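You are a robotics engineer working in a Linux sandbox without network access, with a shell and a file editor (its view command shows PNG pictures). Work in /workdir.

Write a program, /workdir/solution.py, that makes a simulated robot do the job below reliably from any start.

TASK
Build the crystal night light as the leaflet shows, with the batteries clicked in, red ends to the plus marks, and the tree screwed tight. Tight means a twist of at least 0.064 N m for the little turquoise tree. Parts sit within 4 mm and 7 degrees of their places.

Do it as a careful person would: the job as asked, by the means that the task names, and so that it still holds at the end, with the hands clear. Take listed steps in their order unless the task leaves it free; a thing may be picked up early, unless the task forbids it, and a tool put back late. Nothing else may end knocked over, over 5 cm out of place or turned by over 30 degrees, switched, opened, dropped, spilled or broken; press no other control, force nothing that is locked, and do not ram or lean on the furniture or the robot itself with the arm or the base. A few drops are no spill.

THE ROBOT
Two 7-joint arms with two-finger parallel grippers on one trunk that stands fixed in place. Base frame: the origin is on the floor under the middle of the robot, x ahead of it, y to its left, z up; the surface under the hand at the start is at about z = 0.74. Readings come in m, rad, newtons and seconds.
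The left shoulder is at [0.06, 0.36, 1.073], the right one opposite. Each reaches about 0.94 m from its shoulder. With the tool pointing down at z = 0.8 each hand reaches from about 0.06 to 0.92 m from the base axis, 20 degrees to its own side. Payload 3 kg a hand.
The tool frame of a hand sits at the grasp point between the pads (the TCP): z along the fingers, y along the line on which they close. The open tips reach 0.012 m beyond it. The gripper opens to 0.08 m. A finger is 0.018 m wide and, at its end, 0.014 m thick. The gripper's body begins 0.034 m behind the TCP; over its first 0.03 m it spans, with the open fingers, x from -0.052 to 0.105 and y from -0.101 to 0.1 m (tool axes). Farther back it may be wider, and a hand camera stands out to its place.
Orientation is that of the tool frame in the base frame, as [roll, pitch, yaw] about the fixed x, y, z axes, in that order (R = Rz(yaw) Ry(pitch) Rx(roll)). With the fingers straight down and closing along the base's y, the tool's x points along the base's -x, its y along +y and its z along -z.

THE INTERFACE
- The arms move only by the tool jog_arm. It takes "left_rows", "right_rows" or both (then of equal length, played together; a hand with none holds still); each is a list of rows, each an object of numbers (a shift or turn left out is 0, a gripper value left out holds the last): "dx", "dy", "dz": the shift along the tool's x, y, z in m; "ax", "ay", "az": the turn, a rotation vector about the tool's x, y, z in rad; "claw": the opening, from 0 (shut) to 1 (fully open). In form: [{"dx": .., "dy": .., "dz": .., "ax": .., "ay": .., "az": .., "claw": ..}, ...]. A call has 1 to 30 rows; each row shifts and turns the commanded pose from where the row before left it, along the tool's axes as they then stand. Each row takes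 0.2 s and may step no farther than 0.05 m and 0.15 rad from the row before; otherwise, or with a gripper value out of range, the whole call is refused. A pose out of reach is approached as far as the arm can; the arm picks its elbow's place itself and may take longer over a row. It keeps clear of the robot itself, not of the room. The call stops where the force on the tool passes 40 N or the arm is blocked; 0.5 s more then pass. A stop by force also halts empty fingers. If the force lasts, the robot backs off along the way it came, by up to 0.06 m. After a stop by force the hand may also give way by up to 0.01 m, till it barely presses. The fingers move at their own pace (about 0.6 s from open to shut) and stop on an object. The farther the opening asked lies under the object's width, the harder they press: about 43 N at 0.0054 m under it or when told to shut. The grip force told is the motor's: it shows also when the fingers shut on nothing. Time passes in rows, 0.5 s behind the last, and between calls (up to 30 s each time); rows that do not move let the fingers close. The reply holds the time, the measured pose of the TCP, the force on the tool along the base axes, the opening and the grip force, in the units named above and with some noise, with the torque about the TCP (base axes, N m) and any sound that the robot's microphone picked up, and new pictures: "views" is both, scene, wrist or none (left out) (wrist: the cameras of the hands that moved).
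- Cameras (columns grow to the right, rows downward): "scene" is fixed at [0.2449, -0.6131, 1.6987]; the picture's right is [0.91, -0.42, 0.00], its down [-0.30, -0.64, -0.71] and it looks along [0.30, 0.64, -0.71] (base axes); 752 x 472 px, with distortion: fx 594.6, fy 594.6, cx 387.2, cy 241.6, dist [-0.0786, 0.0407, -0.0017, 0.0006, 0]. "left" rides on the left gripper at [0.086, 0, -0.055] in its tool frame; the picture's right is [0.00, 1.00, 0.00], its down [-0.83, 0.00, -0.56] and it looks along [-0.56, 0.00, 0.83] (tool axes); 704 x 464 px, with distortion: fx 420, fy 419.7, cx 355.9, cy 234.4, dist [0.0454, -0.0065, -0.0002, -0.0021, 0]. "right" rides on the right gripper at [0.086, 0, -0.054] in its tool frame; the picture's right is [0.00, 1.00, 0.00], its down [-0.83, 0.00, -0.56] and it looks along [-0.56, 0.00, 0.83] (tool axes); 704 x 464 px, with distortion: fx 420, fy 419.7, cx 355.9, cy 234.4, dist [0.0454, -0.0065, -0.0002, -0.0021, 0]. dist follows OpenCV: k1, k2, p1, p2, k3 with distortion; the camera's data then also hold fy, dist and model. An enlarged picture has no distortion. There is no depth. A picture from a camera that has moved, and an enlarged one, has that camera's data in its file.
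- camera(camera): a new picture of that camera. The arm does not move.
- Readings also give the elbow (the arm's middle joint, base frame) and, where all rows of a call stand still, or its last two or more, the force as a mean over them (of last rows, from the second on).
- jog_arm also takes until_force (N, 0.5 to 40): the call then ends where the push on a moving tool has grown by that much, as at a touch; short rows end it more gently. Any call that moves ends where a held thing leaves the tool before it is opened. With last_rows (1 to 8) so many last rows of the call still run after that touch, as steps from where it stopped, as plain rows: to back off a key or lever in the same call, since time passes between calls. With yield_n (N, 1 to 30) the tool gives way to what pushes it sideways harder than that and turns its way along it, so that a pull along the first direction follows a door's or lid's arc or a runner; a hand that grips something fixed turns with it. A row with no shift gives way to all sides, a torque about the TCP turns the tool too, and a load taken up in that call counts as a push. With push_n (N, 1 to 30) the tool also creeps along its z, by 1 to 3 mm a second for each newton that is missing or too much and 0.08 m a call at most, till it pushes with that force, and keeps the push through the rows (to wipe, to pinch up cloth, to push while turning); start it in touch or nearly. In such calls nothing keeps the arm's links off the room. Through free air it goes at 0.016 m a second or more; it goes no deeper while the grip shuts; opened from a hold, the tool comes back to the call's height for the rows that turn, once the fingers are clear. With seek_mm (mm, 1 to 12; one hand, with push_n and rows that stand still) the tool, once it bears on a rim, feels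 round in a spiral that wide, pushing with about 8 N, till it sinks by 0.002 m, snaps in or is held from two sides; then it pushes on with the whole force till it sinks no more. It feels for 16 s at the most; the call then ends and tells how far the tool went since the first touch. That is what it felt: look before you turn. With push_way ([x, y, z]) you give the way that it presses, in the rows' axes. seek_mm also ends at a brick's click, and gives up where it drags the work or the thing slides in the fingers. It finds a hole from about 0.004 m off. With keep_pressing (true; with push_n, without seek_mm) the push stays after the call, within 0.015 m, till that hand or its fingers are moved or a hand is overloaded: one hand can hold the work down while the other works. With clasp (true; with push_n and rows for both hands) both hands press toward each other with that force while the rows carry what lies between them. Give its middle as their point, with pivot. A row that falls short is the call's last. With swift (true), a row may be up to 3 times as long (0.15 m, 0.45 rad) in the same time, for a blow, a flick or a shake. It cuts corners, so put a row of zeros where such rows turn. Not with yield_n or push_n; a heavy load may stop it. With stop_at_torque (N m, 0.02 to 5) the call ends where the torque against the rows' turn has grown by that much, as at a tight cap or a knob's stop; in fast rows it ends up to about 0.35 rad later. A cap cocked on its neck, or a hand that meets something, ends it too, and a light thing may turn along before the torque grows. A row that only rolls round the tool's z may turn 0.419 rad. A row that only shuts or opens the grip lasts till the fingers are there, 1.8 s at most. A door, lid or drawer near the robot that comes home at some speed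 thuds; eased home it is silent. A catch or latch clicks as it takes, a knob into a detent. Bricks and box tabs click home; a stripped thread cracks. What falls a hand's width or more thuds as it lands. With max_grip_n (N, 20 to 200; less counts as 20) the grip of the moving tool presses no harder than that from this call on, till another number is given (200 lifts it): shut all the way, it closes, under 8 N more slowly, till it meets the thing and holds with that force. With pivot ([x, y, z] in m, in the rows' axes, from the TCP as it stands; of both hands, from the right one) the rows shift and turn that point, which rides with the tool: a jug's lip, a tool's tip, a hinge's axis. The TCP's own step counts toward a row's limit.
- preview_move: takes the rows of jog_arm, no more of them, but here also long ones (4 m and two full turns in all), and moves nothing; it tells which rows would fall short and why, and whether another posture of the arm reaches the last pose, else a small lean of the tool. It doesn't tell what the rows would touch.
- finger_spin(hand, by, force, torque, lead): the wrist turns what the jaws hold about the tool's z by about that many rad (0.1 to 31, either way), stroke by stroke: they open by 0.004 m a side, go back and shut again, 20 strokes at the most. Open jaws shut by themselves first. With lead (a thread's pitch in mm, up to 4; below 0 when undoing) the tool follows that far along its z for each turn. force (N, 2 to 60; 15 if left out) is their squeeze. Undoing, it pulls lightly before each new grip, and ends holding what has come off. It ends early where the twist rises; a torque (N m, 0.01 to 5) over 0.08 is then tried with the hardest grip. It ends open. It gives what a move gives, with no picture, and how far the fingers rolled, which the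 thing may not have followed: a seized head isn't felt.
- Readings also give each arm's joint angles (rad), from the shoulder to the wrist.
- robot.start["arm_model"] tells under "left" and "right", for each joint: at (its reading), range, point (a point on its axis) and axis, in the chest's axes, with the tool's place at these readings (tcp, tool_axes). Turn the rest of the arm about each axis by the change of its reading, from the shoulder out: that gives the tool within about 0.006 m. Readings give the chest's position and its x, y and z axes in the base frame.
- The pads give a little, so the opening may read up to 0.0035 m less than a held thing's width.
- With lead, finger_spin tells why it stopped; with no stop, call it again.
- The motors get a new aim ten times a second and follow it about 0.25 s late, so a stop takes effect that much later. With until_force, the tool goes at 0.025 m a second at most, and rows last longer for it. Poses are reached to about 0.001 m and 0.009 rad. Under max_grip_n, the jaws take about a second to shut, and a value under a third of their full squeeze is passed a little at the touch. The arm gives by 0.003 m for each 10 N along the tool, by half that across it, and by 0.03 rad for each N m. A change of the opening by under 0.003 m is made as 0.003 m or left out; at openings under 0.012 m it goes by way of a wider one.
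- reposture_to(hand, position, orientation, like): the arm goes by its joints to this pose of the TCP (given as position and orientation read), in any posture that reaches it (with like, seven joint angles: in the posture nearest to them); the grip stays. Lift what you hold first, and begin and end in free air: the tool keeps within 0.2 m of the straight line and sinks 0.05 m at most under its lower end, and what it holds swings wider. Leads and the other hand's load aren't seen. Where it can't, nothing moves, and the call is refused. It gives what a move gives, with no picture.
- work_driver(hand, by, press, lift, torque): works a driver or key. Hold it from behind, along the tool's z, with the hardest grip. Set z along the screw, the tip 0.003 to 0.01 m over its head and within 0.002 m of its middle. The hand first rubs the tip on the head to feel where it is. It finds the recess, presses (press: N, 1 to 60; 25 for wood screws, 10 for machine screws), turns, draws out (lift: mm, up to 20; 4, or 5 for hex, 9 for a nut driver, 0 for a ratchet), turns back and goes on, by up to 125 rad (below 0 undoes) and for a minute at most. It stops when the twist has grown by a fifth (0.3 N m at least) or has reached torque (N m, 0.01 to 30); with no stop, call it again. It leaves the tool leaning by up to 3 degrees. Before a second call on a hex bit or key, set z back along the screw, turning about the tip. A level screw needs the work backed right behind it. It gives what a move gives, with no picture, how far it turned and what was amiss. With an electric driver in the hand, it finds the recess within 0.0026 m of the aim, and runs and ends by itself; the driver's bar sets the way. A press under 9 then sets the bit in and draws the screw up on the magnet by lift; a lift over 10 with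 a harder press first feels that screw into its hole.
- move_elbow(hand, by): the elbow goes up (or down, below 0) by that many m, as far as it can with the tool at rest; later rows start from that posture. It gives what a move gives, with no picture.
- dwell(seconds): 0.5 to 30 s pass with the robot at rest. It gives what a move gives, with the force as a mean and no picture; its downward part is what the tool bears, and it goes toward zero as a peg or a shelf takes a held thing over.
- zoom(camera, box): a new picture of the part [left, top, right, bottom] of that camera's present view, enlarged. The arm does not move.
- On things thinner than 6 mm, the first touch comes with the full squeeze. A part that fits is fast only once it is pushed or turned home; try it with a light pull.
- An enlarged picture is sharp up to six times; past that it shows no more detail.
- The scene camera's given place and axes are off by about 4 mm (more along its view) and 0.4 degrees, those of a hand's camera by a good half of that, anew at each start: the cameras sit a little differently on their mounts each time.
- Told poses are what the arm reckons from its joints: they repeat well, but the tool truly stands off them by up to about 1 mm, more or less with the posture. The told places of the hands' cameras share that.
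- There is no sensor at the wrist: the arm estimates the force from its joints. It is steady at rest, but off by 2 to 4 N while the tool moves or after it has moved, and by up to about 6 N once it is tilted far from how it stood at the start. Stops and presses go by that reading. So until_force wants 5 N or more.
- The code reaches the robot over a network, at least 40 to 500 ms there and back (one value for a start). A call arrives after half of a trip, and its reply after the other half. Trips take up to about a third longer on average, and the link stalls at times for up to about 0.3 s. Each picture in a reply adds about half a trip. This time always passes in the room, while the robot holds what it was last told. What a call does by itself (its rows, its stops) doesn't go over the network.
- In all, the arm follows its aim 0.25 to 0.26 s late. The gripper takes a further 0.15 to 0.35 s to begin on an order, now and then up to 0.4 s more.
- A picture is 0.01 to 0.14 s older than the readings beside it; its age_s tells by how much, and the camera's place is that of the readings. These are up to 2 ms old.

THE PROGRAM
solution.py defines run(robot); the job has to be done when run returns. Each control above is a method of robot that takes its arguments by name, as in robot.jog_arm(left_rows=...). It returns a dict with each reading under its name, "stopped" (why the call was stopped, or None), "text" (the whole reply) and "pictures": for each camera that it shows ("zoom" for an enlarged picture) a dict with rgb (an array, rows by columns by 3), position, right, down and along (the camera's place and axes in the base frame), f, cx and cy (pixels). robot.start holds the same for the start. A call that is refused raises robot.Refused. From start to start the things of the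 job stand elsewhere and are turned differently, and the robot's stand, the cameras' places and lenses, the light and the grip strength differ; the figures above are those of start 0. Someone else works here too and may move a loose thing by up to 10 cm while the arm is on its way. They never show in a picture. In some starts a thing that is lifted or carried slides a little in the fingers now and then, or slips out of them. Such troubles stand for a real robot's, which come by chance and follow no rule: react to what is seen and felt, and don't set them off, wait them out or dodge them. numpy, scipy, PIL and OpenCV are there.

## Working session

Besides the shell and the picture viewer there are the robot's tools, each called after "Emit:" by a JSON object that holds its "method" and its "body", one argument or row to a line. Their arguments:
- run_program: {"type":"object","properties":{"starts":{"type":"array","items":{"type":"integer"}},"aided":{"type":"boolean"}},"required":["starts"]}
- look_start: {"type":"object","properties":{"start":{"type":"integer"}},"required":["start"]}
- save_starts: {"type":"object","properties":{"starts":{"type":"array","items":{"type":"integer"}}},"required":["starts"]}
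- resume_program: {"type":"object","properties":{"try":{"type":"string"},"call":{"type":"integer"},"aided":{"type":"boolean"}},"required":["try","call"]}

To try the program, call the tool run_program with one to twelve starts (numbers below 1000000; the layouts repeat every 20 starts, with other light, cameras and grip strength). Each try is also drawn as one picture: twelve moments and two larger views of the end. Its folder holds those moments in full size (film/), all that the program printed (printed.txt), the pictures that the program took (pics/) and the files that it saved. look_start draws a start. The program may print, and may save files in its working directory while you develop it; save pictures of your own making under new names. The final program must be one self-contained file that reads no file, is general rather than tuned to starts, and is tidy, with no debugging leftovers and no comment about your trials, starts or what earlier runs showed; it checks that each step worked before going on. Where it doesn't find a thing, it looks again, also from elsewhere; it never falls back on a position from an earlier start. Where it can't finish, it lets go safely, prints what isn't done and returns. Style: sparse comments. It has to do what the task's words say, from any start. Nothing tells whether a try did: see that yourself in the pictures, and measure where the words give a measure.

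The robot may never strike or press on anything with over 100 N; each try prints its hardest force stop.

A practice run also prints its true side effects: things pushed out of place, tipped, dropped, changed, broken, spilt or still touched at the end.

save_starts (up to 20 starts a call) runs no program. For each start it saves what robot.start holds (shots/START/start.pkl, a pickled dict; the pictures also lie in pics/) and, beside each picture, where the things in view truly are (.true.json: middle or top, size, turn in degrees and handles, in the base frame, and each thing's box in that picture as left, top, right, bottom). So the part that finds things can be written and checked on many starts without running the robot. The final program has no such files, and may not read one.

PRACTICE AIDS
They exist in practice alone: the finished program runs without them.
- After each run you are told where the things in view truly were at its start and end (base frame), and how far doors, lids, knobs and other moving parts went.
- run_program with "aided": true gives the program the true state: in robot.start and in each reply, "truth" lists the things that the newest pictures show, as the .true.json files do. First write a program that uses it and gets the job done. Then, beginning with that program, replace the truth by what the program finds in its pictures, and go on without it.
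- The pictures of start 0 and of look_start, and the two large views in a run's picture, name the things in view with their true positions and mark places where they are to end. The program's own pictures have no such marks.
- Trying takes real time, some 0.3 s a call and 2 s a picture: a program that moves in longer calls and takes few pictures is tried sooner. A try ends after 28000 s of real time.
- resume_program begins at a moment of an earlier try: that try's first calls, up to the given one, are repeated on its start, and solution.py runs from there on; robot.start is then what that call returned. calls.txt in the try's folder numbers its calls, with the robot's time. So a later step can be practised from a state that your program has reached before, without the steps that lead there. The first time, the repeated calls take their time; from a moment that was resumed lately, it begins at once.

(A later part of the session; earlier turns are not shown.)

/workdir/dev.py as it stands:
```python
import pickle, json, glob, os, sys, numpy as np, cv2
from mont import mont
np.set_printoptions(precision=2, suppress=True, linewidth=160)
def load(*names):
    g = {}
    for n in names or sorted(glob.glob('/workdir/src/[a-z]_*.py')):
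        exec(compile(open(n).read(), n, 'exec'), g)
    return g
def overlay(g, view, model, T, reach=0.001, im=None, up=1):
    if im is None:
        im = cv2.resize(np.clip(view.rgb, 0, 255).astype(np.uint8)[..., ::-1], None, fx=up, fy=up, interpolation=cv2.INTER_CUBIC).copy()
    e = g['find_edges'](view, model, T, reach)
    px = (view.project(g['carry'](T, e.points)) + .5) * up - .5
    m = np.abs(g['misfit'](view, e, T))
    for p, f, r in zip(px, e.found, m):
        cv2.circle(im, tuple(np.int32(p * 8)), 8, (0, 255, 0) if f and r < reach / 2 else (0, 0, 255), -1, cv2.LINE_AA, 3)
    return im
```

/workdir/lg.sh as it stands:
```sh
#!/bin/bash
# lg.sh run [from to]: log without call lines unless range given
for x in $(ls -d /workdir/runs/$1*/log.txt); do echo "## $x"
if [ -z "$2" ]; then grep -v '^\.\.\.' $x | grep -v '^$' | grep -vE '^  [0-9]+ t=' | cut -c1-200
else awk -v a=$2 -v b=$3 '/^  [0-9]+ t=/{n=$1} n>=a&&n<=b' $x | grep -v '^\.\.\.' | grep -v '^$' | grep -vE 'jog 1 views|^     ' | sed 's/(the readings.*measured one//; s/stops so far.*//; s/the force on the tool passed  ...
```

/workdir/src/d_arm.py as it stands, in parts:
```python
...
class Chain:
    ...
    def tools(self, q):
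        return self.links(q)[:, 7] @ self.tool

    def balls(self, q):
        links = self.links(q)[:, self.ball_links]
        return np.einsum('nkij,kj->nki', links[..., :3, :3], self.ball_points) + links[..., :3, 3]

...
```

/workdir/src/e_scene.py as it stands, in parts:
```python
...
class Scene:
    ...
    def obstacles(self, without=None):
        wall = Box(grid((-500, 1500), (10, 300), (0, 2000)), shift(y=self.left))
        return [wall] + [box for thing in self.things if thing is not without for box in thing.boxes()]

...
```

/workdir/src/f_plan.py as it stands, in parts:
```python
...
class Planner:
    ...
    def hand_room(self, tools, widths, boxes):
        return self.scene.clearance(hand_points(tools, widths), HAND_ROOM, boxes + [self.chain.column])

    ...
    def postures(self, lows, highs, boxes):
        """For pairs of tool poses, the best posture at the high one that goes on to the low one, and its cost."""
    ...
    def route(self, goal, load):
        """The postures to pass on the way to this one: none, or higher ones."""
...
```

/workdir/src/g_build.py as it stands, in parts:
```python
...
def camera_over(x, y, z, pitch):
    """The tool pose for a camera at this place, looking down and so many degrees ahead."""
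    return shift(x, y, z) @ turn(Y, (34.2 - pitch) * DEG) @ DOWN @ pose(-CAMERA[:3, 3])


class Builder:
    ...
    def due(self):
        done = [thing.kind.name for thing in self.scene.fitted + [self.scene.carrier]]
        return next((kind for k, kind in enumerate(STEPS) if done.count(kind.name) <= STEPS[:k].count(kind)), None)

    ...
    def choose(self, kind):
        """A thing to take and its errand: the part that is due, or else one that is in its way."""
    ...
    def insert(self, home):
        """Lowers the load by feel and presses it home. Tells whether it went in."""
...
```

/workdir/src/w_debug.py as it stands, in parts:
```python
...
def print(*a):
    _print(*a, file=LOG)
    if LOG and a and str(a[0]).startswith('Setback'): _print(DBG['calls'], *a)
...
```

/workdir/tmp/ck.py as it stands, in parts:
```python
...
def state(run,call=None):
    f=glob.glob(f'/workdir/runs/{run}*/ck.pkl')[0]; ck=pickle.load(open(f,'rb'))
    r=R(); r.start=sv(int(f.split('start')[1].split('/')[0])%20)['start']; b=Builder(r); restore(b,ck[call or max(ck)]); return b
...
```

```bash
cd /workdir && cat src/b_vision.py src/c_parts.py; ls runs | tail -20; ls runs/019_start24; tail -5 runs/019_start24/calls.txt | cut -c1-400
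```

```text
# ---------------------------------------------------------------- pictures

# Colour mixes that rise where a picture passes into a shape of that colour.
TONES = {
    'light': (0.33, 0.34, 0.33), 'dark': (-0.33, -0.34, -0.33), 'white': (0, 0, 1),
    'blue': (-1, 0, 1), 'red': (1, -0.7, -0.3), 'green': (-0.8, 1, -0.2),
    'pink': (0.8, -1.6, 0.8), 'brass': (0.4, 0.6, -1), 'wood': (1, 0, -1),
    'copper': (1, -0.8, -0.2), 'gold': (1, 0, 0),
}

# Colours by each channel's share of the mean, and that mean against the table's.
COLOURS = {
    'blue': lambda r, g, b, v: (b > 1.3) & (r < 0.85) & (b > g + 0.35) & (v > 0.25),
    'red': lambda r, g, b, v: (r > 1.45) & (g < 0.8) & (v > 0.25),
    'green': lambda r, g, b, v: (g > 1.3) & (b < g - 0.45),
    'teal': lambda r, g, b, v: (r < 0.8) & (g > 1.08) & (np.abs(b - g) < 0.33),
    'pink': lambda r, g, b, v: (r > 1.08) & (g < 0.93) & (b > g + 0.02) & (v > 0.5),
    'brass': lambda r, g, b, v: (b < 0.58) & (g > 1.02) & (r > 1.25),
    'copper': lambda r, g, b, v: (r > 1.14) & (g < 0.99) & (b < g - 0.04) & (v > 0.5),
    'walnut': lambda r, g, b, v: (r > 1.13) & (g < 1) & (b < g) & (v < 0.7),
    'wood': lambda r, g, b, v: (r > 1.2) & (g > 0.96) & (g < 1.04) & (b < 0.8) & (v > 0.6),
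    'pale': lambda r, g, b, v: (r > 1.1) & (g > 1.03) & (b > 0.6) & (b < 0.85) & (v > 0.95),
    'white': lambda r, g, b, v: (np.abs(r - b) < 0.2) & (v > 1.25),
    'grey': lambda r, g, b, v: (np.abs(r - b) < 0.16) & (np.abs(g - 1) < 0.05) & (v > 0.5) & (v < 1.4),
    'black': lambda r, g, b, v: (np.abs(r - b) < 0.3) & (v < 0.55),
}

# A convex shape (or, with loop, an outline in order). Solid ones hide what lies behind them.
Shape = namedtuple('Shape', 'points tone solid loop', defaults=(False, False))
Edges = namedtuple('Edges', 'points normals targets found roughness')


def pick_pixels(image, pixels):
    h, w = image.shape[:2]
    return image[np.int32(np.clip(pixels[..., 1] + 0.5, 0, h - 1)), np.int32(np.clip(pixels[..., 0] + 0.5, 0, w - 1))]


class View:
    """A picture, free of distortion, with its camera's place and the boxes that ride in front of it."""

    def __init__(self, picture, tool, mount, blockers):
        self.tool = tool
        self.T = tool @ mount
        self.f = picture['f']
        self.centre = np.array([picture['cx'], picture['cy']]) - 0.5
        rgb = np.asarray(picture['rgb'], np.float32)
        if picture.get('dist') is not None:
            K = np.array([[self.f, 0, self.centre[0]], [0, self.f, self.centre[1]], [0, 0, 1]])
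            lens = K.copy()
            lens[1, 1] = picture.get('fy', self.f)
            maps = cv2.initUndistortRectifyMap(lens, np.asarray(picture['dist'], float), None, K,
                                               rgb.shape[1::-1], cv2.CV_32FC1)
            rgb = cv2.remap(rgb, *maps, cv2.INTER_CUBIC, borderMode=cv2.BORDER_REPLICATE)
        self.rgb = cv2.GaussianBlur(rgb, (0, 0), 0.8)
        self.blockers = blockers
        self.layers = {}
        covered = np.zeros(rgb.shape[:2], np.uint8)
        for box in blockers:
            self.paint(covered, box.corners)
        self.clear = covered == 0

    def balance(self, grey):
        """Scales the channels so that this colour becomes an even 115."""
        self.rgb *= np.float32(115 / grey)
        self.layers.clear()

    def colour(self, name):
        if 'shares' not in self.layers:
            mean = self.rgb.mean(2) + 1
            self.layers['shares'] = [*np.moveaxis((self.rgb + 1) / mean[..., None], 2, 0), mean / 115]
        if ('colour', name) not in self.layers:
            self.layers['colour', name] = COLOURS[name](*self.layers['shares'])
        return self.layers['colour', name]

    def tone(self, name, distance):
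        if name == 'teal':
            size = 2 * int(4 * MM * self.f / distance) + 1
            round_brush = cv2.getStructuringElement(cv2.MORPH_ELLIPSE, (size, size))
            crown = cv2.morphologyEx(np.uint8(self.colour(name)), cv2.MORPH_CLOSE, round_brush)
            return cv2.blur(np.float32(crown) * 15 * size, (size // 2 | 1,) * 2)
        if name not in self.layers:
            self.layers[name] = self.rgb @ np.float32(TONES[name])
        return self.layers[name]

    def depth(self, points):
        return (points - self.T[:3, 3]) @ self.T[:3, 2]

    def project(self, points):
        c = (points - self.T[:3, 3]) @ self.T[:3, :3]
        return self.f * c[..., :2] / np.maximum(c[..., 2:], 0.01) + self.centre

    def on_plane(self, pixels, z):
        d = (pixels - self.centre) / self.f
        rays = np.column_stack([d, np.ones(len(d))]) @ self.T[:3, :3].T
        return self.T[:3, 3] + rays * (z - self.T[2, 3]) / np.minimum(rays[:, 2:], -0.02)

    def paint(self, mask, points):
        hull = cv2.convexHull(np.int32(self.project(points) + 0.5))
        cv2.fillConvexPoly(mask, hull, 1)
        cv2.polylines(mask, [hull], True, 1, 4)

    def frames(self, pixels):
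        return ((pixels > 4) & (pixels < np.array(self.rgb.shape[1::-1]) - 5)).all(-1)

    def sees(self, points, others=()):
        seen = self.frames(self.project(points))
        for box in (*self.blockers, *others):
            seen[seen] = ~box.hides(points[seen], self.T[:3, 3])
        return seen


def outline(view, shape, T):
    """Points along a shape's outline in a view, in the part's frame, and their normals in the picture."""
    pixels = view.project(carry(T, shape.points))
    a = np.arange(len(pixels)) if shape.loop else cv2.convexHull(np.float32(pixels), returnPoints=False).ravel()
    b = np.roll(a, -1)
    sides = pixels[b] - pixels[a]
    lengths = np.linalg.norm(sides, axis=1) + 1e-9
    ends = np.cumsum(lengths)
    n = int(np.clip(ends[-1] / 4, 12, 240))
    s = (np.arange(n) + 0.5) * ends[-1] / n
    k = np.searchsorted(ends, s)
    t = (1 - (ends[k] - s) / lengths[k])[:, None]
    sense = np.sign(np.sum(pixels[a, 0] * sides[:, 1] - pixels[a, 1] * sides[:, 0])) or 1
    return shape.points[a[k]] * (1 - t) + shape.points[b[k]] * t, sense * sides[k, ::-1] * (1, -1) / lengths[k, None]


def visible_outline(view, model, T, others):
    """The model's outline where nothing hides it: points, normals and tones."""
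    ranks = [(not s.solid, np.linalg.norm(carry(T, s.points.mean(0)) - view.T[:3, 3])) for s in model]
    covered = np.zeros(view.rgb.shape[:2], np.uint8)
    pieces = [(np.zeros((0, 3)), np.zeros((0, 2)), np.zeros(0, str))]
    for i in sorted(range(len(model)), key=ranks.__getitem__):
        shape = model[i]
        corners = carry(T, shape.points)
        if view.depth(corners).min() < 0.02:
            continue
        if shape.tone:
            points, normals = outline(view, shape, T)
            free = pick_pixels(covered, view.project(carry(T, points))) == 0
            pieces.append((points[free], normals[free], np.full(free.sum(), shape.tone)))
        if shape.solid:
            view.paint(covered, corners)
    points, normals, tones = map(np.concatenate, zip(*pieces))
    seen = view.sees(carry(T, points), others)
    return points[seen], normals[seen], tones[seen]


def find_edges(view, model, T, reach, others):
    """Looks, across the model's visible outline, for the colour steps that belong there."""
    points, normals, tones = visible_outline(view, model, T, others)
    pixels = view.project(carry(T, points))
    targets, found = np.sum(pixels * normals, 1), np.zeros(len(points), bool)
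    roughness = np.where(tones == 'teal', 3, 1)
    for tone in set(tones):
        own = tones == tone
        distance = np.median(view.depth(carry(T, points[own])))
        span = int(np.clip((reach + (roughness[own][0] - 1) * MM) * view.f / distance, 2, 60))
        offsets = np.arange(-span - 4, span + 5, dtype=np.float32)
        lines = np.float32(pixels[own, None] + offsets[:, None] * normals[own, None])
        profile = cv2.remap(view.tone(tone, distance), lines[..., 0], lines[..., 1], cv2.INTER_LINEAR,
                            borderMode=cv2.BORDER_REPLICATE)
        fall = -gaussian_filter1d(profile, 1.0, order=1)
        k = np.argmax(fall[:, 4:-4] * (1 - 0.5 * (offsets[4:-4] / span) ** 2), 1) + 4
        before, peak, after = (fall[np.arange(len(k)), k + d] for d in (-1, 0, 1))
        fine = np.clip(0.5 * (after - before) / np.maximum(2 * peak - before - after, 1e-6), -1, 1)
        found[own] = (peak > max(2.0, 0.2 * np.percentile(peak, 75))) & (np.abs(fine) < 1)
        targets[own] += offsets[k] + fine
    return Edges(points, normals, targets, found, roughness)


def misfit(view, edges, T):
    """How far each found edge lies from the model's, in m across the view."""
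    world = carry(T, edges.points)
    pixels = np.sum(view.project(world) * edges.normals, 1) - edges.targets
    return pixels * view.depth(world) / view.f / edges.roughness


def agreement(views, model, T, tolerance, others=(), trust=0):
    """The share of the visible outline that is found where it should be; trust, if none is visible."""
    good = []
    for view in views:
        edges = find_edges(view, model, T, 2 * tolerance, others)
        good.append(edges.found & (np.abs(misfit(view, edges, T)) < tolerance))
    good = np.concatenate(good)
    return (good.sum() + 5 * trust) / (len(good) + 5)


def settle(errors, amount, reach):
    """A robust step toward small errors. The amounts are in units of how far each is likely to be off."""
    e = errors(amount)
    if len(e) < 6:
        return amount
    unity = np.eye(len(amount))
    J = np.column_stack([(errors(amount + d) - e) / 1e-3 for d in unity * 1e-3])
    change = np.zeros(len(amount))
    for scale in reach * np.array([1, 0.6, 0.4, 0.3, 0.25, 0.25, 0.25]):
        weights = (1 + ((e + J @ change) / scale) ** 2) ** -2 / scale ** 2 * min(25 / len(e), 1)
        change = -np.linalg.solve((J.T * weights) @ J + unity, (J.T * weights) @ e + amount)
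    return amount + change


def fit(views, model, T, frame, play, reaches, others=()):
    """Moves the model onto its edges. play: how far it is likely off, along and about the frame's axes."""
    def placed(a):
        return frame @ nudge(a * play) @ inv(frame) @ T

    def errors(a):
        return np.concatenate([misfit(view, edges, placed(a))[edges.found] for view, edges in sets])

    amount = np.zeros(6)
    for reach in reaches:
        sets = [(view, find_edges(view, model, placed(amount), reach * MM, others)) for view in views]
        amount = settle(errors, amount, reach * MM)
    return rigid(placed(amount))


def leeway(level, height, tilt, yaw):
    return np.array([level * MM, level * MM, height * MM, tilt * DEG, tilt * DEG, yaw * DEG])


# ---------------------------------------------------------------- the kit (sizes in mm)

# A place for the fingers: the middle, the lines they may close on, the width there, how far below
# the middle the tips reach, and the cost of choosing it.
Hold = namedtuple('Hold', 'middle lines width reach cost')


@dataclass(eq=False)
class Kind:
    name: str
    shapes: list                    # its outlines in pictures
    solids: list                    # cuboids to keep clear of
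    spots: list                     # (colour, points) that tell it apart; the search starts from the first
    pitch: float                    # spacing of that search
    count: int = 1
    rests: tuple = (np.eye(4),)     # how it can lie on a level top
    heights: tuple = (0,)           # how high over the table that top can be
    yaws: tuple = (0, 90)           # the turns that look different
    twins: tuple = (0,)             # turns about its own z that look nearly alike
    holds: tuple = ()
    squeeze: float = 40
    is_round: bool = False

    def __post_init__(self):
        corners = np.vstack(self.solids)
        self.middle = (corners.min(0) + corners.max(0)) / 2
        self.skin = np.vstack([skin(solid, 10 * MM) for solid in self.solids])

    def lookalikes(self, T):
        return [T @ turn(Z, twin * DEG) for twin in (self.twins if lean_of(T) < 0.5 else (0,))]


BAYS = (0, -30, 30)
PINS = ((39, 18), (39, -18), (-39, -18))
SOCKETS = tuple(product((-33, 33), repeat=2))
PLINTH, BOARD_SEAT, BATTERY_SEAT, COVER_TOP, BOSS_TOP, SOCKET_DEPTH = 18, 41.6, 30.9, 49, 61.4, 8
ALL_ROUND = unit(ring(1, 0, n=24)[:12])


def rim(half_x, half_y, z, n=4):
    """Points round a rectangle, beginning at a corner."""
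    t = np.linspace(-1, 1, n + 1)
    points = grid(t * half_x, t * half_y, [z])
    return points[(np.abs(grid(t, t, [0])) > 0.99 * MM).any(1)]


def plus_mark(x, y, z):
    arm = np.array([(5.5, 1.25), (1.25, 1.25), (1.25, 5.5)])
    xy = np.vstack([arm @ np.linalg.matrix_power([[0, 1], [-1, 0]], k) for k in range(4)])
    return np.column_stack([xy + (x, y), np.full(12, z)]) * MM


def make_base():
    shapes = [Shape(slab(65.3, 65.3, 0.7, 16.7), 'wood'),
              Shape(np.vstack([slab(48.2, 48.2, 16.7, 19.5), slab(45.5, 45.5, 19.5, 21.7)]), 'blue')]
    solids = [slab(66, 66, 0, PLINTH), slab(48.5, 48.5, 0, 21.6), slab(4, 4, 0, BOARD_SEAT, -39, 18)]
    for y in BAYS:
        shapes += [Shape(plus_mark(37.4, y + 0.9, 21.7), 'red', loop=True),
                   Shape(slab(4.25, 1, 21.7, 21.7, -37.2, y), 'light')]
        for side in (-1, 1):
            shapes += [Shape(slab(1.45, 5.9, 21.7, 34.7, side * 27.6, y), None, True),
                       Shape(slab(1.45, 5.9, 34.7, 34.8, side * 27.6, y), 'light', True)]
            solids += [slab(3, 10.5, 0, 31, side * 17, y), slab(1.5, 6, 0, 34.7, side * 27.6, y)]
    for x, y in PINS:
        shapes += [Shape(rod(3.95, 21.7, BOARD_SEAT, x, y, 16), 'brass', True),
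                   Shape(rod(2, BOARD_SEAT, 48, x, y, 8), None, True)]
        solids += [slab(4, 4, 0, BOARD_SEAT, x, y), slab(2, 2, 0, 48, x, y)]
    shapes.append(Shape(rod(4, 21.7, BOARD_SEAT, -39, 18, 12), None, True))
    spots = [('walnut', rim(59, 59, PLINTH)), ('black', rim(44, 44, 21.7, 2)), ('red', grid([37.4], BAYS, [21.7]))]
    return Kind('base', shapes, solids, spots, 6, twins=(0, 90, 180, 270))


def make_battery():
    shapes = [Shape(rod(7.16, -25.2, 12.5), 'blue', True), Shape(rod(7.16, 12.5, 23.5), 'red', True),
              Shape(rod(2.7, 23.5, 25.2, n=8), None, True)]
    spots = [('blue', grid([0], [0, -4, 4], (-6, -22, -14, 6))), ('red', grid([0], [0, -4, 4], (17, 21)))]
    holds = [Hold((0, 0, z), [Y], 14.3, reach, abs(z) / 8 + (6 - reach) / 2)
             for z in (0, -3, 3, -12, 12, -19, 19) for reach in (6, 4, 1.8)]
    holds += [Hold((0, 0, z), [carry(turn(Z, roll * DEG), Y) for roll in (-10, 10)], 14.3, reach, 4 + abs(z) / 8 - reach / 2)
              for z in (0, -3, 3) for reach in (3, 1.8)]
    holds += [Hold((0, y, 0), [Z], 50.4, reach, 1.5 + abs(y) / 5 + (6 - reach) / 3) for y in (0, -5, 5) for reach in (6, 3)]
    return Kind('battery', shapes, [slab(7, 7, -25.2, 25.2)], spots, 3.5, 3, (along((0, 0, 7.16 * MM), X),),
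                (0, 6, 12, 18, 24, 30), (0, 360), holds=holds, squeeze=60, is_round=True)


def make_board():
    shapes = [Shape(slab(44.8, 39.7, 0, 1.9), 'green'), Shape(slab(12.7, 8.5, 1.9, 11.8), 'dark', True)]
    shapes += [Shape(ring(5.2, 1.9, x, y), 'gold') for x, y in PINS]
    shapes += [Shape(slab(3.45, 3.45, 1.9, 3.2, x, y), 'gold', True) for x, y in SOCKETS]
    spots = [('green', np.vstack([rim(41.5, 36.5, 2, 2), grid((-20, 20), (-36, 36), [2]), grid([-39], [18], [2])])),
             ('black', slab(7, 4, 12, 12)), ('brass', np.vstack([ring(3.8, 2, x, y, 2) for x, y in PINS]))]
    holds = [Hold((0, 0, 7), [Y], 17, 3.8, 0), Hold((0, 0, 7), [X], 25.4, 3.8, 0.2)]
    return Kind('board', shapes, [slab(45, 40, 0, 1.8), slab(12.7, 8.5, 0, 11.8)], spots, 5,
                heights=(0, 16, 35), yaws=(0, 180), twins=(0, 180), holds=holds)


def make_cover():
    shapes = [Shape(slab(53.9, 53.9, 37.1, COVER_TOP), 'white'), Shape(rod(11.9, COVER_TOP, BOSS_TOP), 'brass', True),
              Shape(rod(3, BOSS_TOP, 70.5, n=8), None, True)]
    shapes += [Shape(ring(8.5, COVER_TOP, x, y), 'dark') for x, y in SOCKETS]
    spots = [('brass', ring(7.5, BOSS_TOP, n=6)), ('white', rim(49, 49, COVER_TOP))]
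    solids = [slab(54, 54, 0, COVER_TOP - 0.2), slab(10, 10, 0, BOSS_TOP - 0.2), slab(2.5, 2.5, 0, 70.5)]
    return Kind('cover', shapes, solids, spots, 4, heights=(0, PLINTH),
                holds=[Hold((0, 0, 55.5), ALL_ROUND, 23.8, 5.3, 0)], squeeze=70)


def make_crystal():
    shapes = [Shape(np.vstack([rod(8, 0.3, 27, n=6), ring(0.5, 37.2, n=6)]), 'pink', True)]
    spots = [('pink', np.vstack([grid([0], [0], (17, 33)), rod(5, 3, 25, n=4)]))]
    lines = unit(ring(1, 0, n=12)[:6])
    holds = [Hold((0, 0, 19.5), lines[1::2], 13.9, 7, 0), Hold((0, 0, 19.5), lines[::2], 16, 6, 1.5)]
    lying = shift(z=6.93 * MM) @ turn(X, np.pi / 2)
    return Kind('crystal', shapes, [slab(7.5, 7, 0, 37.5)], spots, 3, 4, (np.eye(4), lying), (0, 17, 63), (0, 360),
                (0, 20, 40), holds)


def make_tree():
    crown = np.vstack([ring(24.5 * np.cos(a), 56.3 + 12 * np.sin(a), n=20) for a in np.linspace(-1.4, 1.4, 7)])
    shapes = [Shape(rod(12.7, 0.4, 11.6), 'brass', True), Shape(crown, 'teal', True),
              Shape(rod(3.5, 12, 46, n=8), None, True)]
    spots = [('teal', np.vstack([ring(0, 56, n=1), ring(17, 56, n=8)])), ('brass', ring(9, 6, n=8))]
    solids = [slab(11.5, 11.5, 0, 12), slab(4, 4, 0, 50), slab(22, 22, 45, 68)]
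    lying = shift(z=12.3 * MM) @ turn(Y, 75.3 * DEG)
    upended = shift(z=68.3 * MM) @ turn(Y, np.pi)
    holds = [Hold((0, 0, 56.3), ALL_ROUND, 50, 14, 0), Hold((0, 0, 6), ALL_ROUND, 25.4, 12, 0)]
    return Kind('tree', shapes, solids, spots, 4, 1, (np.eye(4), lying, upended), (0, 17, 67, 82), (0, 360),
                holds=holds, squeeze=28, is_round=True)


def make_case():
    shapes = [Shape(rod(11.6, 150.5, 163.5), 'brass', True)]
    for a in (-56.6, 56.6):
        for z in (0, 141.2):
            shapes += [Shape(slab(55, 1.6, z, z + 3.3, 0, a), 'copper', True),
                       Shape(slab(1.6, 55, z, z + 3.3, a, 0), 'copper', True)]
        shapes += [Shape(slab(1.65, 1.65, 0, 144.5, a, b), 'copper', True) for b in (-56.7, 56.7)]
    spots = [('brass', ring(6, 163.5, n=6)), ('copper', np.vstack([rim(56.6, 56.6, 143), rim(56.6, 56.6, 72, 1)]))]
    return Kind('case', shapes, [slab(58.3, 58.3, 0, 144.5), slab(11, 11, 0, 164)], spots, 2.5, heights=(0, PLINTH),
                holds=[Hold((0, 0, 157), ALL_ROUND, 23.2, 10, 0)], squeeze=70)


def make_wood(name, half_x, half_y, height, yaws):
    solid = slab(half_x, half_y, 0, height)
    spots = [('wood', rim(half_x - 4, half_y - 4, height)), ('grey', rim(half_x + 13, half_y + 13, 0, 2))]
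    return Kind(name, [Shape(solid, 'wood')], [solid], spots, 6, yaws=yaws)


def make_stand():
    shelves = [slab(26, 97, 14, 23, x) for x in (-78, 0, 78)]
    spots = [('pale', np.vstack([rim(21, 92, 23, 2) + (x * MM, 0, 0) for x in (-78, 0, 78)]))]
    return Kind('stand', [Shape(s, 'brass') for s in shelves], [slab(105, 97, 0, 23), slab(4, 97, 0, 64, 147)],
                spots, 7, yaws=(0, 1))


def make_leaflet():
    """A folded card. Its frame leans back with the front, from the middle of the lower edge."""
    leaning = turn(Y, 20 * DEG)
    margin = np.vstack([grid([0], (200, 130, 60, -60, -130, -200), [9]), grid([0], (-202, 202), (50, 100))])
    beside = np.vstack([grid([-10], np.linspace(-200, 200, 6), [0]), grid([-3], (-222, 222), [0])])
    return Kind('leaflet', [Shape(grid([0], (-210, 210), (2, 282)), 'light')], [grid((0, 100), (-211, 211), (-5, 284))],
                [('white', margin), ('grey', carry(inv(leaning), beside))], 12, rests=(leaning,), yaws=(-24, 25))


BASE, BATTERY, BOARD, COVER = make_base(), make_battery(), make_board(), make_cover()
CRYSTAL, TREE, CASE = make_crystal(), make_tree(), make_case()
LEAFLET, STAND = make_leaflet(), make_stand()
BLOCK, REST = make_wood('block', 42, 42, 17, (0, 90)), make_wood('rest', 55, 20, 16, (0, 180))
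SET_COVER = replace(COVER, heights=(PLINTH,))
008_start12
009_start12
010_start12
011_start12
012_start12
013_start12
014_start12
015_start20
015_start21
015_start23
015_start24
016_start20
017_start20
018_start20
019_start22
019_start24
019_start25
019_start26
019_start27
019_start28
calls.txt
ck.pkl
film
film.png
log.txt
ov_024_0.jpg
ov_024_1.jpg
ov_024_2.jpg
ov_024_3.jpg
ov_046_4.jpg
ov_046_5.jpg
ov_046_6.jpg
ov_046_7.jpg
ov_069_10.jpg
ov_069_11.jpg
ov_069_8.jpg
ov_069_9.jpg
ov_071_12.jpg
ov_074_13.jpg
ov_076_14.jpg
ov_082_15.jpg
ov_085_16.jpg
ov_087_17.jpg
ov_095_18.jpg
ov_097_19.jpg
ov_100_20.jpg
ov_103_21.jpg
ov_105_22.jpg
ov_111_23.jpg
ov_113_24.jpg
ov_115_25.jpg
ov_123_26.jpg
ov_125_27.jpg
ov_128_28.jpg
ov_130_29.jpg
ov_136_30.jpg
ov_138_31.jpg
ov_140_32.jpg
ov_148_33.jpg
ov_150_34.jpg
ov_153_35.jpg
ov_156_36.jpg
ov_158_37.jpg
ov_164_38.jpg
ov_166_39.jpg
ov_168_40.jpg
ov_176_41.jpg
ov_178_42.jpg
ov_181_43.jpg
ov_183_44.jpg
ov_189_45.jpg
ov_191_46.jpg
ov_193_47.jpg
ov_201_48.jpg
ov_203_49.jpg
ov_206_50.jpg
ov_209_51.jpg
ov_211_52.jpg
ov_217_53.jpg
ov_220_54.jpg
ov_222_55.jpg
ov_230_56.jpg
ov_232_57.jpg
ov_236_58.jpg
ov_238_59.jpg
ov_244_60.jpg
ov_247_61.jpg
ov_249_62.jpg
ov_257_63.jpg
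ov_259_64.jpg
ov_262_65.jpg
ov_265_66.jpg
ov_267_67.jpg
ov_273_68.jpg
ov_276_69.jpg
ov_278_70.jpg
ov_286_71.jpg
ov_288_72.jpg
ov_299_73.jpg
ov_310_74.jpg
ov_321_75.jpg
ov_332_76.jpg
ov_343_77.jpg
pics
printed.txt
solution.py
342 623.3 s reposture_to
343 624.8 s jog_arm
344 628.8 s reposture_to
345 631.0 s reposture_to
346 631.7 s jog_arm
```

```bash
cd /workdir && W=330 ./lg.sh 019_start22 74 80; W=330 ./lg.sh 019_start26 82 92; W=330 ./lg.sh 019_start27 108 116; W=420 ./lg.sh 019_start24 283 300
```

```text
## /workdir/runs/019_start22/log.txt
  74 t=151 jog 3  p=[495.2 246.6 840.1] F=[-0.4 -1.4  0.9] w=18.2 g=0   
[75] seated battery 0.89 [-0.02 -0.29  0.    0.43 -9.99 -0.14]
  76 t=154 rep 0  p=[ 461.2  294.4 1151. ] F=[ 0.9 -1.1  0.1] w=18.2 g=0   
[77] glance False res 0.44/1
[77] == take battery 7.7 [247.36 254.1  747.16] lean 14 0.0143 0.0303
[78] reposture_to REFUSED it found no way there; nothing moved
Setback: it found no way there; nothing moved
  79 t=158 rep 0  p=[ 457.9  324.3 1069.2] F=[ 1.  -0.6  1.5] w=18.2 g=0   
## /workdir/runs/019_start26/log.txt
[82] inspect battery True [0.92] [-0.03 -0.    0.35  0.54 -0.03  0.02]
  83 t=168 jog 4 until=9 p=[277.7 335.8 776.8] F=[ 0.4 -0.1  2.4] w=30.1 g=0   
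  84 t=170 jog 7 until=9 p=[277.8 337.4 761.9] F=[-1.1  0.5  1.5] w=30.1 g=0   
  85 t=172 jog 3 max_g=60 p=[277.8 337.4 761.9] F=[-1.1  0.5  1.5] w=12.8 g=40   
  86 t=173 jog 4  p=[278.2 338.1 777.6] F=[ 0.5 -1.  -1.4] w=12.8 g=39   
  87 t=174 jog 2  p=[277.9 338.1 802.8] F=[ 0.8  0.7 -1.1] w=12.8 g=39   
[88] load battery 0.85 [ 0.47  0.13 -0.24 -0.01 -1.93 -0.48] 
[89] reposture_to REFUSED it found no way there; nothing moved
Setback: it found no way there; nothing moved
  90 t=178 jog 7  p=[277.7 337.8 839.8] F=[ 1.9 -0.4 -2.6] w=12.8 g=39   
[91] reposture_to REFUSED it found no way there; nothing moved
Setback: it found no way there; nothing moved
  92 t=181 jog 7  p=[277.5 339.2 873.7] F=[ 1.3  0.9 -0.9] w=12.8 g=39   left hand out of reach, approached as far as the arm can: row 7 (row 7: joint 6, 7 at its end (1 is at the shoulder); short by 0.004 m and 0.0 rad)
[93] reposture_to REFUSED it found no way there; nothing moved
Setback: it found no way there; nothing moved
## /workdir/runs/019_start27/log.txt
  108 t=240 jog 3 max_g=60 p=[316.8 392.4 756.3] F=[ 0.6 -0.3 -0.9] w=13.4 g=25   
  109 t=242 jog 4  p=[316.5 391.7 771.8] F=[-0.1  0.3 -1.3] w=13.4 g=26   
  110 t=243 jog 2  p=[315.6 391.7 796.9] F=[-0.5 -0.3 -0.8] w=13.4 g=25   
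[111] load battery 0.92 [-1.    0.08 -2.22 -0.03  3.16 -0.24] 
  112 t=248 rep 0  p=[352.3 389.2 895.3] F=[ 0.3 -0.1 -0.7] w=13.4 g=26   
[113] reposture_to REFUSED it found no way there; nothing moved
Setback: it found no way there; nothing moved
  114 t=251 jog 7  p=[352.5 389.6 932.8] F=[ 0.4 -0.4 -0.3] w=13.4 g=26   
[115] reposture_to REFUSED it found no way there; nothing moved
Setback: it found no way there; nothing moved
  116 t=252 jog 7  p=[352.4 389.6 942.5] F=[ 0.3  0.4 -0.6] w=13.4 g=26   left hand out of reach, approached as far as the arm can: row 3 (row 3: joint 5, 6 at its end (1 is at the shoulder); short by 0.006 m and 0.0 rad)
[117] reposture_to REFUSED it found no way there; nothing moved
Setback: it found no way there; nothing moved
## /workdir/runs/019_start24/log.txt
  283 t=503 jog 2  p=[337.5 137.4 824.3] F=[ 1.6 -0.8 -0.4] w=23.2 g=0   
  284 t=505 jog 6  p=[336.8 137.8 839.3] F=[ 2.1  0.1 -0.3] w=23.2 g=0   
  285 t=506 jog 4  p=[337.8 137.4 884.1] F=[ 1.6 -1.   0.1] w=23.2 g=0   
[286] seated crystal 0.88 [1.11 0.1  0.   0.   0.   0.66]
  287 t=510 rep 0  p=[ 513.3  195.9 1150.9] F=[ 1.3 -0.4 -0.3] w=23.2 g=0   
[288] glance False cry 1.00/3
[288] == take crystal 2.3 [382.78 265.44 758.75] lean 0 0.013900000000000001 0.029900000000000003
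  289 t=514 rep 0  p=[ 426.7  179.9 1185.6] F=[ 0.9 -0.1  0.3] w=23.2 g=0 dq=0.36 stopped: the arm was blocked (forearm on something outside); the commanded pose is now the measured one the left forearm leant on something, up to 63 N 
Setback: the arm was stopped: stopped (left hand): the arm was blocked (forearm on something outside); the commanded pose is now the measured one
  290 t=517 rep 0  p=[ 462.3  296.  1136.5] F=[ 2.5 -0.1 -0.4] w=23.2 g=0   
  292 t=519 rep 0  p=[ 641.   336.2 1143.3] F=[1.3 0.1 0.6] w=23.2 g=0   
  294 t=522 rep 0  p=[ 602.5   16.8 1136. ] F=[ 1.7 -0.5  0.8] w=23.2 g=0   
  296 t=526 rep 0  p=[ 461.3  -44.3 1136.9] F=[1.5 0.9 0.4] w=23.2 g=0   
  298 t=533 rep 0  p=[ 512.1  196.7 1150.7] F=[ 1.3  0.6 -0.3] w=23.2 g=0   
[299] glance False res 0.53/3 tre 0.92/3
[299] == take crystal 2.7 [382.74 265.05 758.75] lean 0 0.013900000000000001 0.029900000000000003
  300 t=536 rep 0  p=[ 425.4  179.6 1185. ] F=[ 1.1  0.3 -0.4] w=23.2 g=0  stopped: the arm was blocked (forearm on something outside); the commanded pose is now the measured one the left forearm leant on something, up to 65 N 
Setback: the arm was stopped: stopped (left hand): the arm was blocked (forearm on something outside); the commanded pose is now the measured one
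```

```bash
cd /workdir && cat tmp/sv.py 2>/dev/null || cat sv.py; python - <<'E'
import sys; sys.path.insert(0,'/workdir/tmp')
from ck import *
b=state('019_start22',77)
print(b.robot.start['arm_model']['left'])
print(b.robot.start['text'][:1500] if 'text' in b.robot.start else b.robot.start.keys())
E
grep -h "reposture\|rep " runs/0*/log.txt | grep -v "^\[" | sed 's/.*g=[0-9]* *//' | cut -c1-200 | sort | uniq -c | sort -rn | head -20
```

```text
import sys; sys.path.insert(0,'/workdir')
from dev import *
def sv(s):
    return pickle.load(open(glob.glob(f'/workdir/runs/00[67]_start{s}/pics.pkl')[0],'rb'))
if __name__=='__main__':
    ims=[]
    for s in map(int,sys.argv[1:]):
        ims+=[p['rgb'][...,::-1].copy() for p in sv(s)['pics']]
    mont(ims,4,'/workdir/tmp/m.jpg',0.7)
{'at': [-0.32847, -0.41294, 0.0281, 2.60665, 0.01361, 0.94667, -0.31102], 'range': [[-2.86234, 2.86234], [-1.72788, 1.72788], [-2.86234, 2.86234], [0.10472, 3.03687], [-2.86234, 2.86234], [-0.57596, 3.12414], [-3.64774, 2.07694]], 'point': [[0.06, 0.36, 0.0], [0.06, 0.36, 0.0], [-0.06, 0.3191, 0.2894], [0.0122, 0.3413, 0.3225], [0.3553, 0.4503, 0.1655], [0.3553, 0.4503, 0.1655], [0.4392, 0.4773, 0.0586]], 'axis': [[0.0, 0.0, -1.0], [-0.3227, 0.9465, 0.0], [0.3799, 0.1295, -0.9159], [-0.2982, 0.9544, 0.0113], [-0.7732, -0.2485, 0.5835], [-0.3058, 0.9521, 0.0002], [-0.001, -0.0005, 1.0]], 'slides': [False, False, False, False, False, False, False], 'tcp': [0.4393, 0.4773, -0.0414], 'tool_axes': [[-1.0, 0.0002, -0.001], [0.0002, 1.0, 0.0005], [0.001, 0.0005, -1.0]]}
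time_s: 0.0
left_position: [0.4393, 0.4773, 1.0315]
left_orientation: [-3.141, 0.002, 3.142]
left_ft_force: [0.0, 0.0, 0.0]
left_wrist_torque: [0.0, 0.0, 0.0]
left_width: 0.08
left_grip_force: 0.0
left_joint angles: [-0.328, -0.414, 0.028, 2.608, 0.014, 0.946, -0.311]
left_elbow: [0.0118, 0.3409, 1.396]
right_position: [0.482, 0.0545, 1.0223]
right_orientation: [3.141, 0.0, -3.142]
right_ft_force: [0.0, 0.0, 0.0]
right_wrist_torque: [0.0, 0.0, 0.0]
right_width: 0.08
right_grip_force: 0.1
right_joint angles: [0.7, 0.178, 0.08, 1.97, -0.017, 0.993, 0.789]
right_elbow: [0.16, -0.267, 1.37]
chest position: [-0.0001, -0.0002, 1.0729]
chest axes: [[1.0, 0.0, 0.0], [0.0, 1.0, 0.0], [0.0, 0.0, 1.0]]
    718 
     42 stops so far: 1, the hardest at 44 N
     41 stops so far: 1, the hardest at 51 N
      6 stops so far: 4, the hardest at 71 N
      6 stops so far: 2, the hardest at 44 N
      5 stops so far: 1
      5 hardest press of base, trunk or arm so far: 31 N stops so far: 4
      5 hardest press of base, trunk or arm so far: 31 N stops so far: 3
      5 hardest press of base, trunk or arm so far: 251 N stops so far: 5
      4 stops so far: 2
      2     self.note(self.robot.reposture_to(hand='left', position=T[:3, 3].tolist(), like=q.tolist(),
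      1 the left forearm leant on something, up to 12 N stops so far: 2
      1 stopped: the arm was blocked (forearm on something outside); the commanded pose is now the measured one the left forearm leant on something, up to 65 N stops so far: 2
      1 stopped: the arm was blocked (forearm on something outside); the commanded pose is now the measured one the left forearm leant on something, up to 257 N hardest press of base, trunk or arm so far: 251
      1 stopped: the arm was blocked (forearm on something outside); the commanded pose is now the measured one the left forearm leant on something, up to 178 N hardest press of base, trunk or arm so far: 251
      1 hardest press of base, trunk or arm so far: 251 N stops so far: 6
      1 dq=0.78 stopped: the held thing left the tool; the commanded pose is now the measured one stops so far: 4, the hardest at 71 N
      1 dq=0.36 stopped: the arm was blocked (forearm on something outside); the commanded pose is now the measured one the left forearm leant on something, up to 63 N stops so far: 1
      1 dq=0.36  
      1 dq=0.35 stopped: the arm was blocked (forearm on something outside); the commanded pose is now the measured one the left forearm leant on something, up to 68 N hardest press of base, trunk or arm so f
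```

```bash
cd /workdir && grep -l "257 N" runs/*/log.txt; grep -n "leant" runs/019_start24/log.txt | cut -c1-330; cat > tmp/t1.py <<'E'
import sys; sys.path.insert(0,'/workdir/tmp')
from ck import *
b=state('019_start24',288)
s=b.scene; arm=b.arm; pl=b.planner
print('front,left',s.front,s.left)
corner=np.array([s.front,s.left,s.table])
T=camera_over(*corner+(0.19,-0.34,0.5),6)[None]
q,c=pl.postures(T,T,s.obstacles()); arm.q=q[0]; arm.T=T[0]; arm.width=0.0232
print('glance',np.round(q[0],2),T[0][:3,3],c)
plan,thing,err=b.choose(b.due())
np.set_printoptions(precision=2)
print('goal',plan.posture)
stops=pl.route(plan.posture,None)
for st in stops:
    print('stop',st,arm.chain.tools(st[None])[0][:3,3]*1000)
    B=arm.chain.balls(st[None])[0]; print((B[:,1]+arm.chain.ball_radii)*1000)
E
cd tmp && python t1.py
```

```text
runs/019_start24/log.txt
416:  289 t=514 rep 0  p=[ 426.7  179.9 1185.6] F=[ 0.9 -0.1  0.3] w=23.2 g=0 dq=0.36 stopped: the arm was blocked (forearm on something outside); the commanded pose is now the measured one the left forearm leant on something, up to 63 N stops so far: 1
446:  300 t=536 rep 0  p=[ 425.4  179.6 1185. ] F=[ 1.1  0.3 -0.4] w=23.2 g=0  stopped: the arm was blocked (forearm on something outside); the commanded pose is now the measured one the left forearm leant on something, up to 65 N stops so far: 2
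448:  301 t=538 rep 0  p=[ 509.5  226.2 1069.4] F=[ 2.5  0.3 -0.5] w=23.2 g=0   the left forearm leant on something, up to 12 N stops so far: 2
476:  311 t=560 rep 0  p=[ 428.5  181.4 1188.8] F=[ 1.9  0.3 -0.6] w=23.2 g=0 dq=0.31 stopped: the arm was blocked (forearm on something outside); the commanded pose is now the measured one the left forearm leant on something, up to 50 N hardest press of base, trunk or arm so far: 31 N stops so far: 3
506:  322 t=581 rep 0  p=[ 428.9  179.7 1183.2] F=[0.5 0.4 0.9] w=23.2 g=0 dq=0.35 stopped: the arm was blocked (forearm on something outside); the commanded pose is now the measured one the left forearm leant on something, up to 68 N hardest press of base, trunk or arm so far: 31 N stops so far: 4
536:  333 t=603 rep 0  p=[ 425.9  174.1 1171.9] F=[ 2.7 -0.4  0.6] w=23.2 g=0  stopped: the arm was blocked (forearm on something outside); the commanded pose is now the measured one the left forearm leant on something, up to 257 N hardest press of base, trunk or arm so far: 251 N stops so far: 5
566:  344 t=629 rep 0  p=[ 422.9  174.3 1174.6] F=[1.6 0.7 0.2] w=23.2 g=0  stopped: the arm was blocked (forearm on something outside); the commanded pose is now the measured one the left forearm leant on something, up to 178 N hardest press of base, trunk or arm so far: 251 N stops so far: 6
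front,left 0.273 0.536
glance [0.2 0.1 0.1 1.7 0.1 1.8 0.3] [0.5 0.2 1.2] [0.1]
goal [ 1.94  0.42 -1.39  2.83  1.07  0.47 -2.33]
stop [ 1.32 -0.59 -0.76  2.23 -0.08  1.49 -0.76] [ 405.58  169.79 1165.89]
[520.45 601.02 612.94 532.03 578.15 529.42 473.16 365.82 295.6  271.35 327.45]
stop [ 1.94  0.42 -1.39  2.83  1.07  0.47 -2.33] [382.78 265.44 824.8 ]
[375.41 310.94 316.74 231.49 227.45 238.48 250.51 193.24 188.34 225.33 292.59]
```

View /workdir/runs/019_start24/film.png

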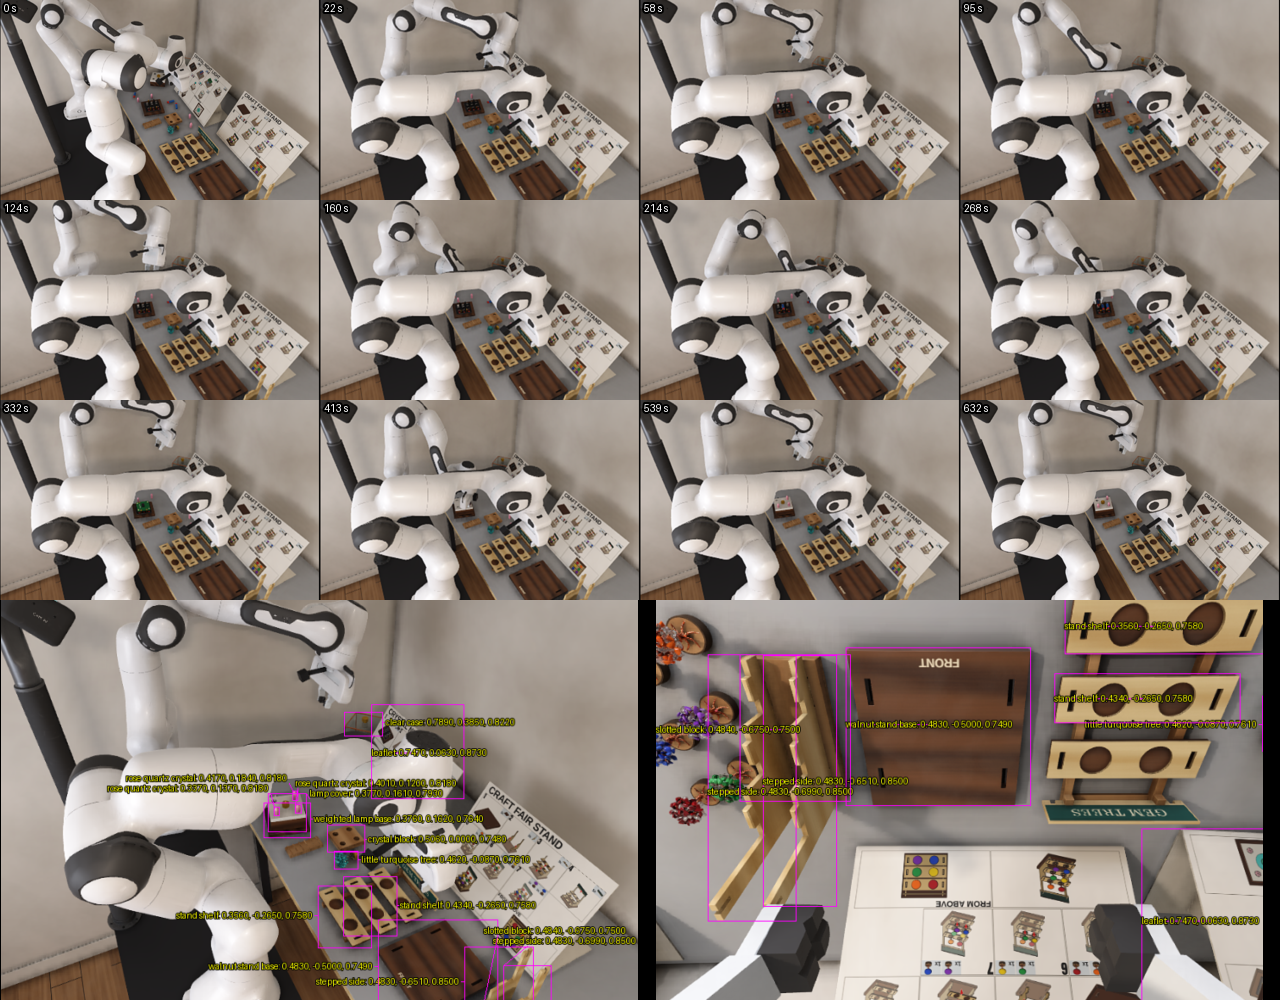

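```bash
cd /workdir && cat > tmp/t2.py <<'E'
import sys; sys.path.insert(0,'/workdir/tmp')
from ck import *
np.set_printoptions(precision=2)
b=state('019_start22',77)
s=b.scene; arm=b.arm; pl=b.planner
print('front,left',s.front,s.left)
corner=np.array([s.front,s.left,s.table])
T=camera_over(*corner+(0.19,-0.34,0.5),6)[None]
q,c=pl.postures(T,T,s.obstacles()); arm.q=q[0]; arm.T=T[0]; arm.width=0.0182
print('glance',np.round(q[0],2),T[0][:3,3],c)
plan,thing,err=b.choose(b.due())
print('goal',plan.posture)
stops=pl.route(plan.posture,None)
for st in stops:
    print('stop',st,arm.chain.tools(st[None])[0][:3,3]*1000)
qs=np.linspace(arm.q,stops[0],11); Ts=arm.chain.tools(qs)
for q,T in zip(qs,Ts): print(q,T[:3,3]*1000, pl.hand_room(T[None],0.018,[])*1000)
E
cd tmp && python t2.py; cd ..;  grep -n "REFUSED" runs/0*/log.txt runs/0*/printed.txt | cut -c1-150 | awk -F: '{print $1}' | uniq -c
```

```text
front,left 0.222 0.634
glance [ 0.13 -0.15 -0.    1.99  0.06  1.79  0.13] [0.46 0.29 1.15] [0.02]
goal [ 2.09  0.19 -0.96  2.92  2.43 -0.14  1.47]
stop [ 2.09  0.19 -0.96  2.92  2.43 -0.14  1.47] [237.93 249.93 818.4 ]
[ 0.13 -0.15 -0.    1.99  0.06  1.79  0.13] [ 461.8   294.   1150.89] [395.5]
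[ 0.33 -0.12 -0.1   2.08  0.3   1.6   0.26] [ 464.76  202.16 1107.66] [348.65]
[ 0.52 -0.08 -0.19  2.18  0.54  1.4   0.4 ] [ 457.11  121.2  1072.38] [311.13]
[ 0.72 -0.05 -0.29  2.27  0.77  1.21  0.53] [ 443.8    57.72 1038.36] [276.72]
[ 0.92 -0.01 -0.38  2.36  1.01  1.02  0.67] [ 427.16   15.83 1000.12] [239.97]
[ 1.11  0.02 -0.48  2.46  1.25  0.83  0.8 ] [407.1   -1.75 955.71] [198.41]
[ 1.31  0.06 -0.57  2.55  1.48  0.63  0.94] [382.53   6.61 907.79] [151.13]
[ 1.5   0.09 -0.67  2.64  1.72  0.44  1.07] [352.79  40.68 862.82] [104.12]
[ 1.7   0.12 -0.76  2.74  1.96  0.25  1.2 ] [318.23  97.31 828.91] [70.74]
[ 1.89  0.16 -0.86  2.83  2.19  0.06  1.34] [279.73 170.05 813.  ] [57.26]
[ 2.09  0.19 -0.96  2.92  2.43 -0.14  1.47] [237.93 249.93 818.4 ] [10.27]
      8 runs/019_start22/log.txt
      9 runs/019_start26/log.txt
      7 runs/019_start27/log.txt
```

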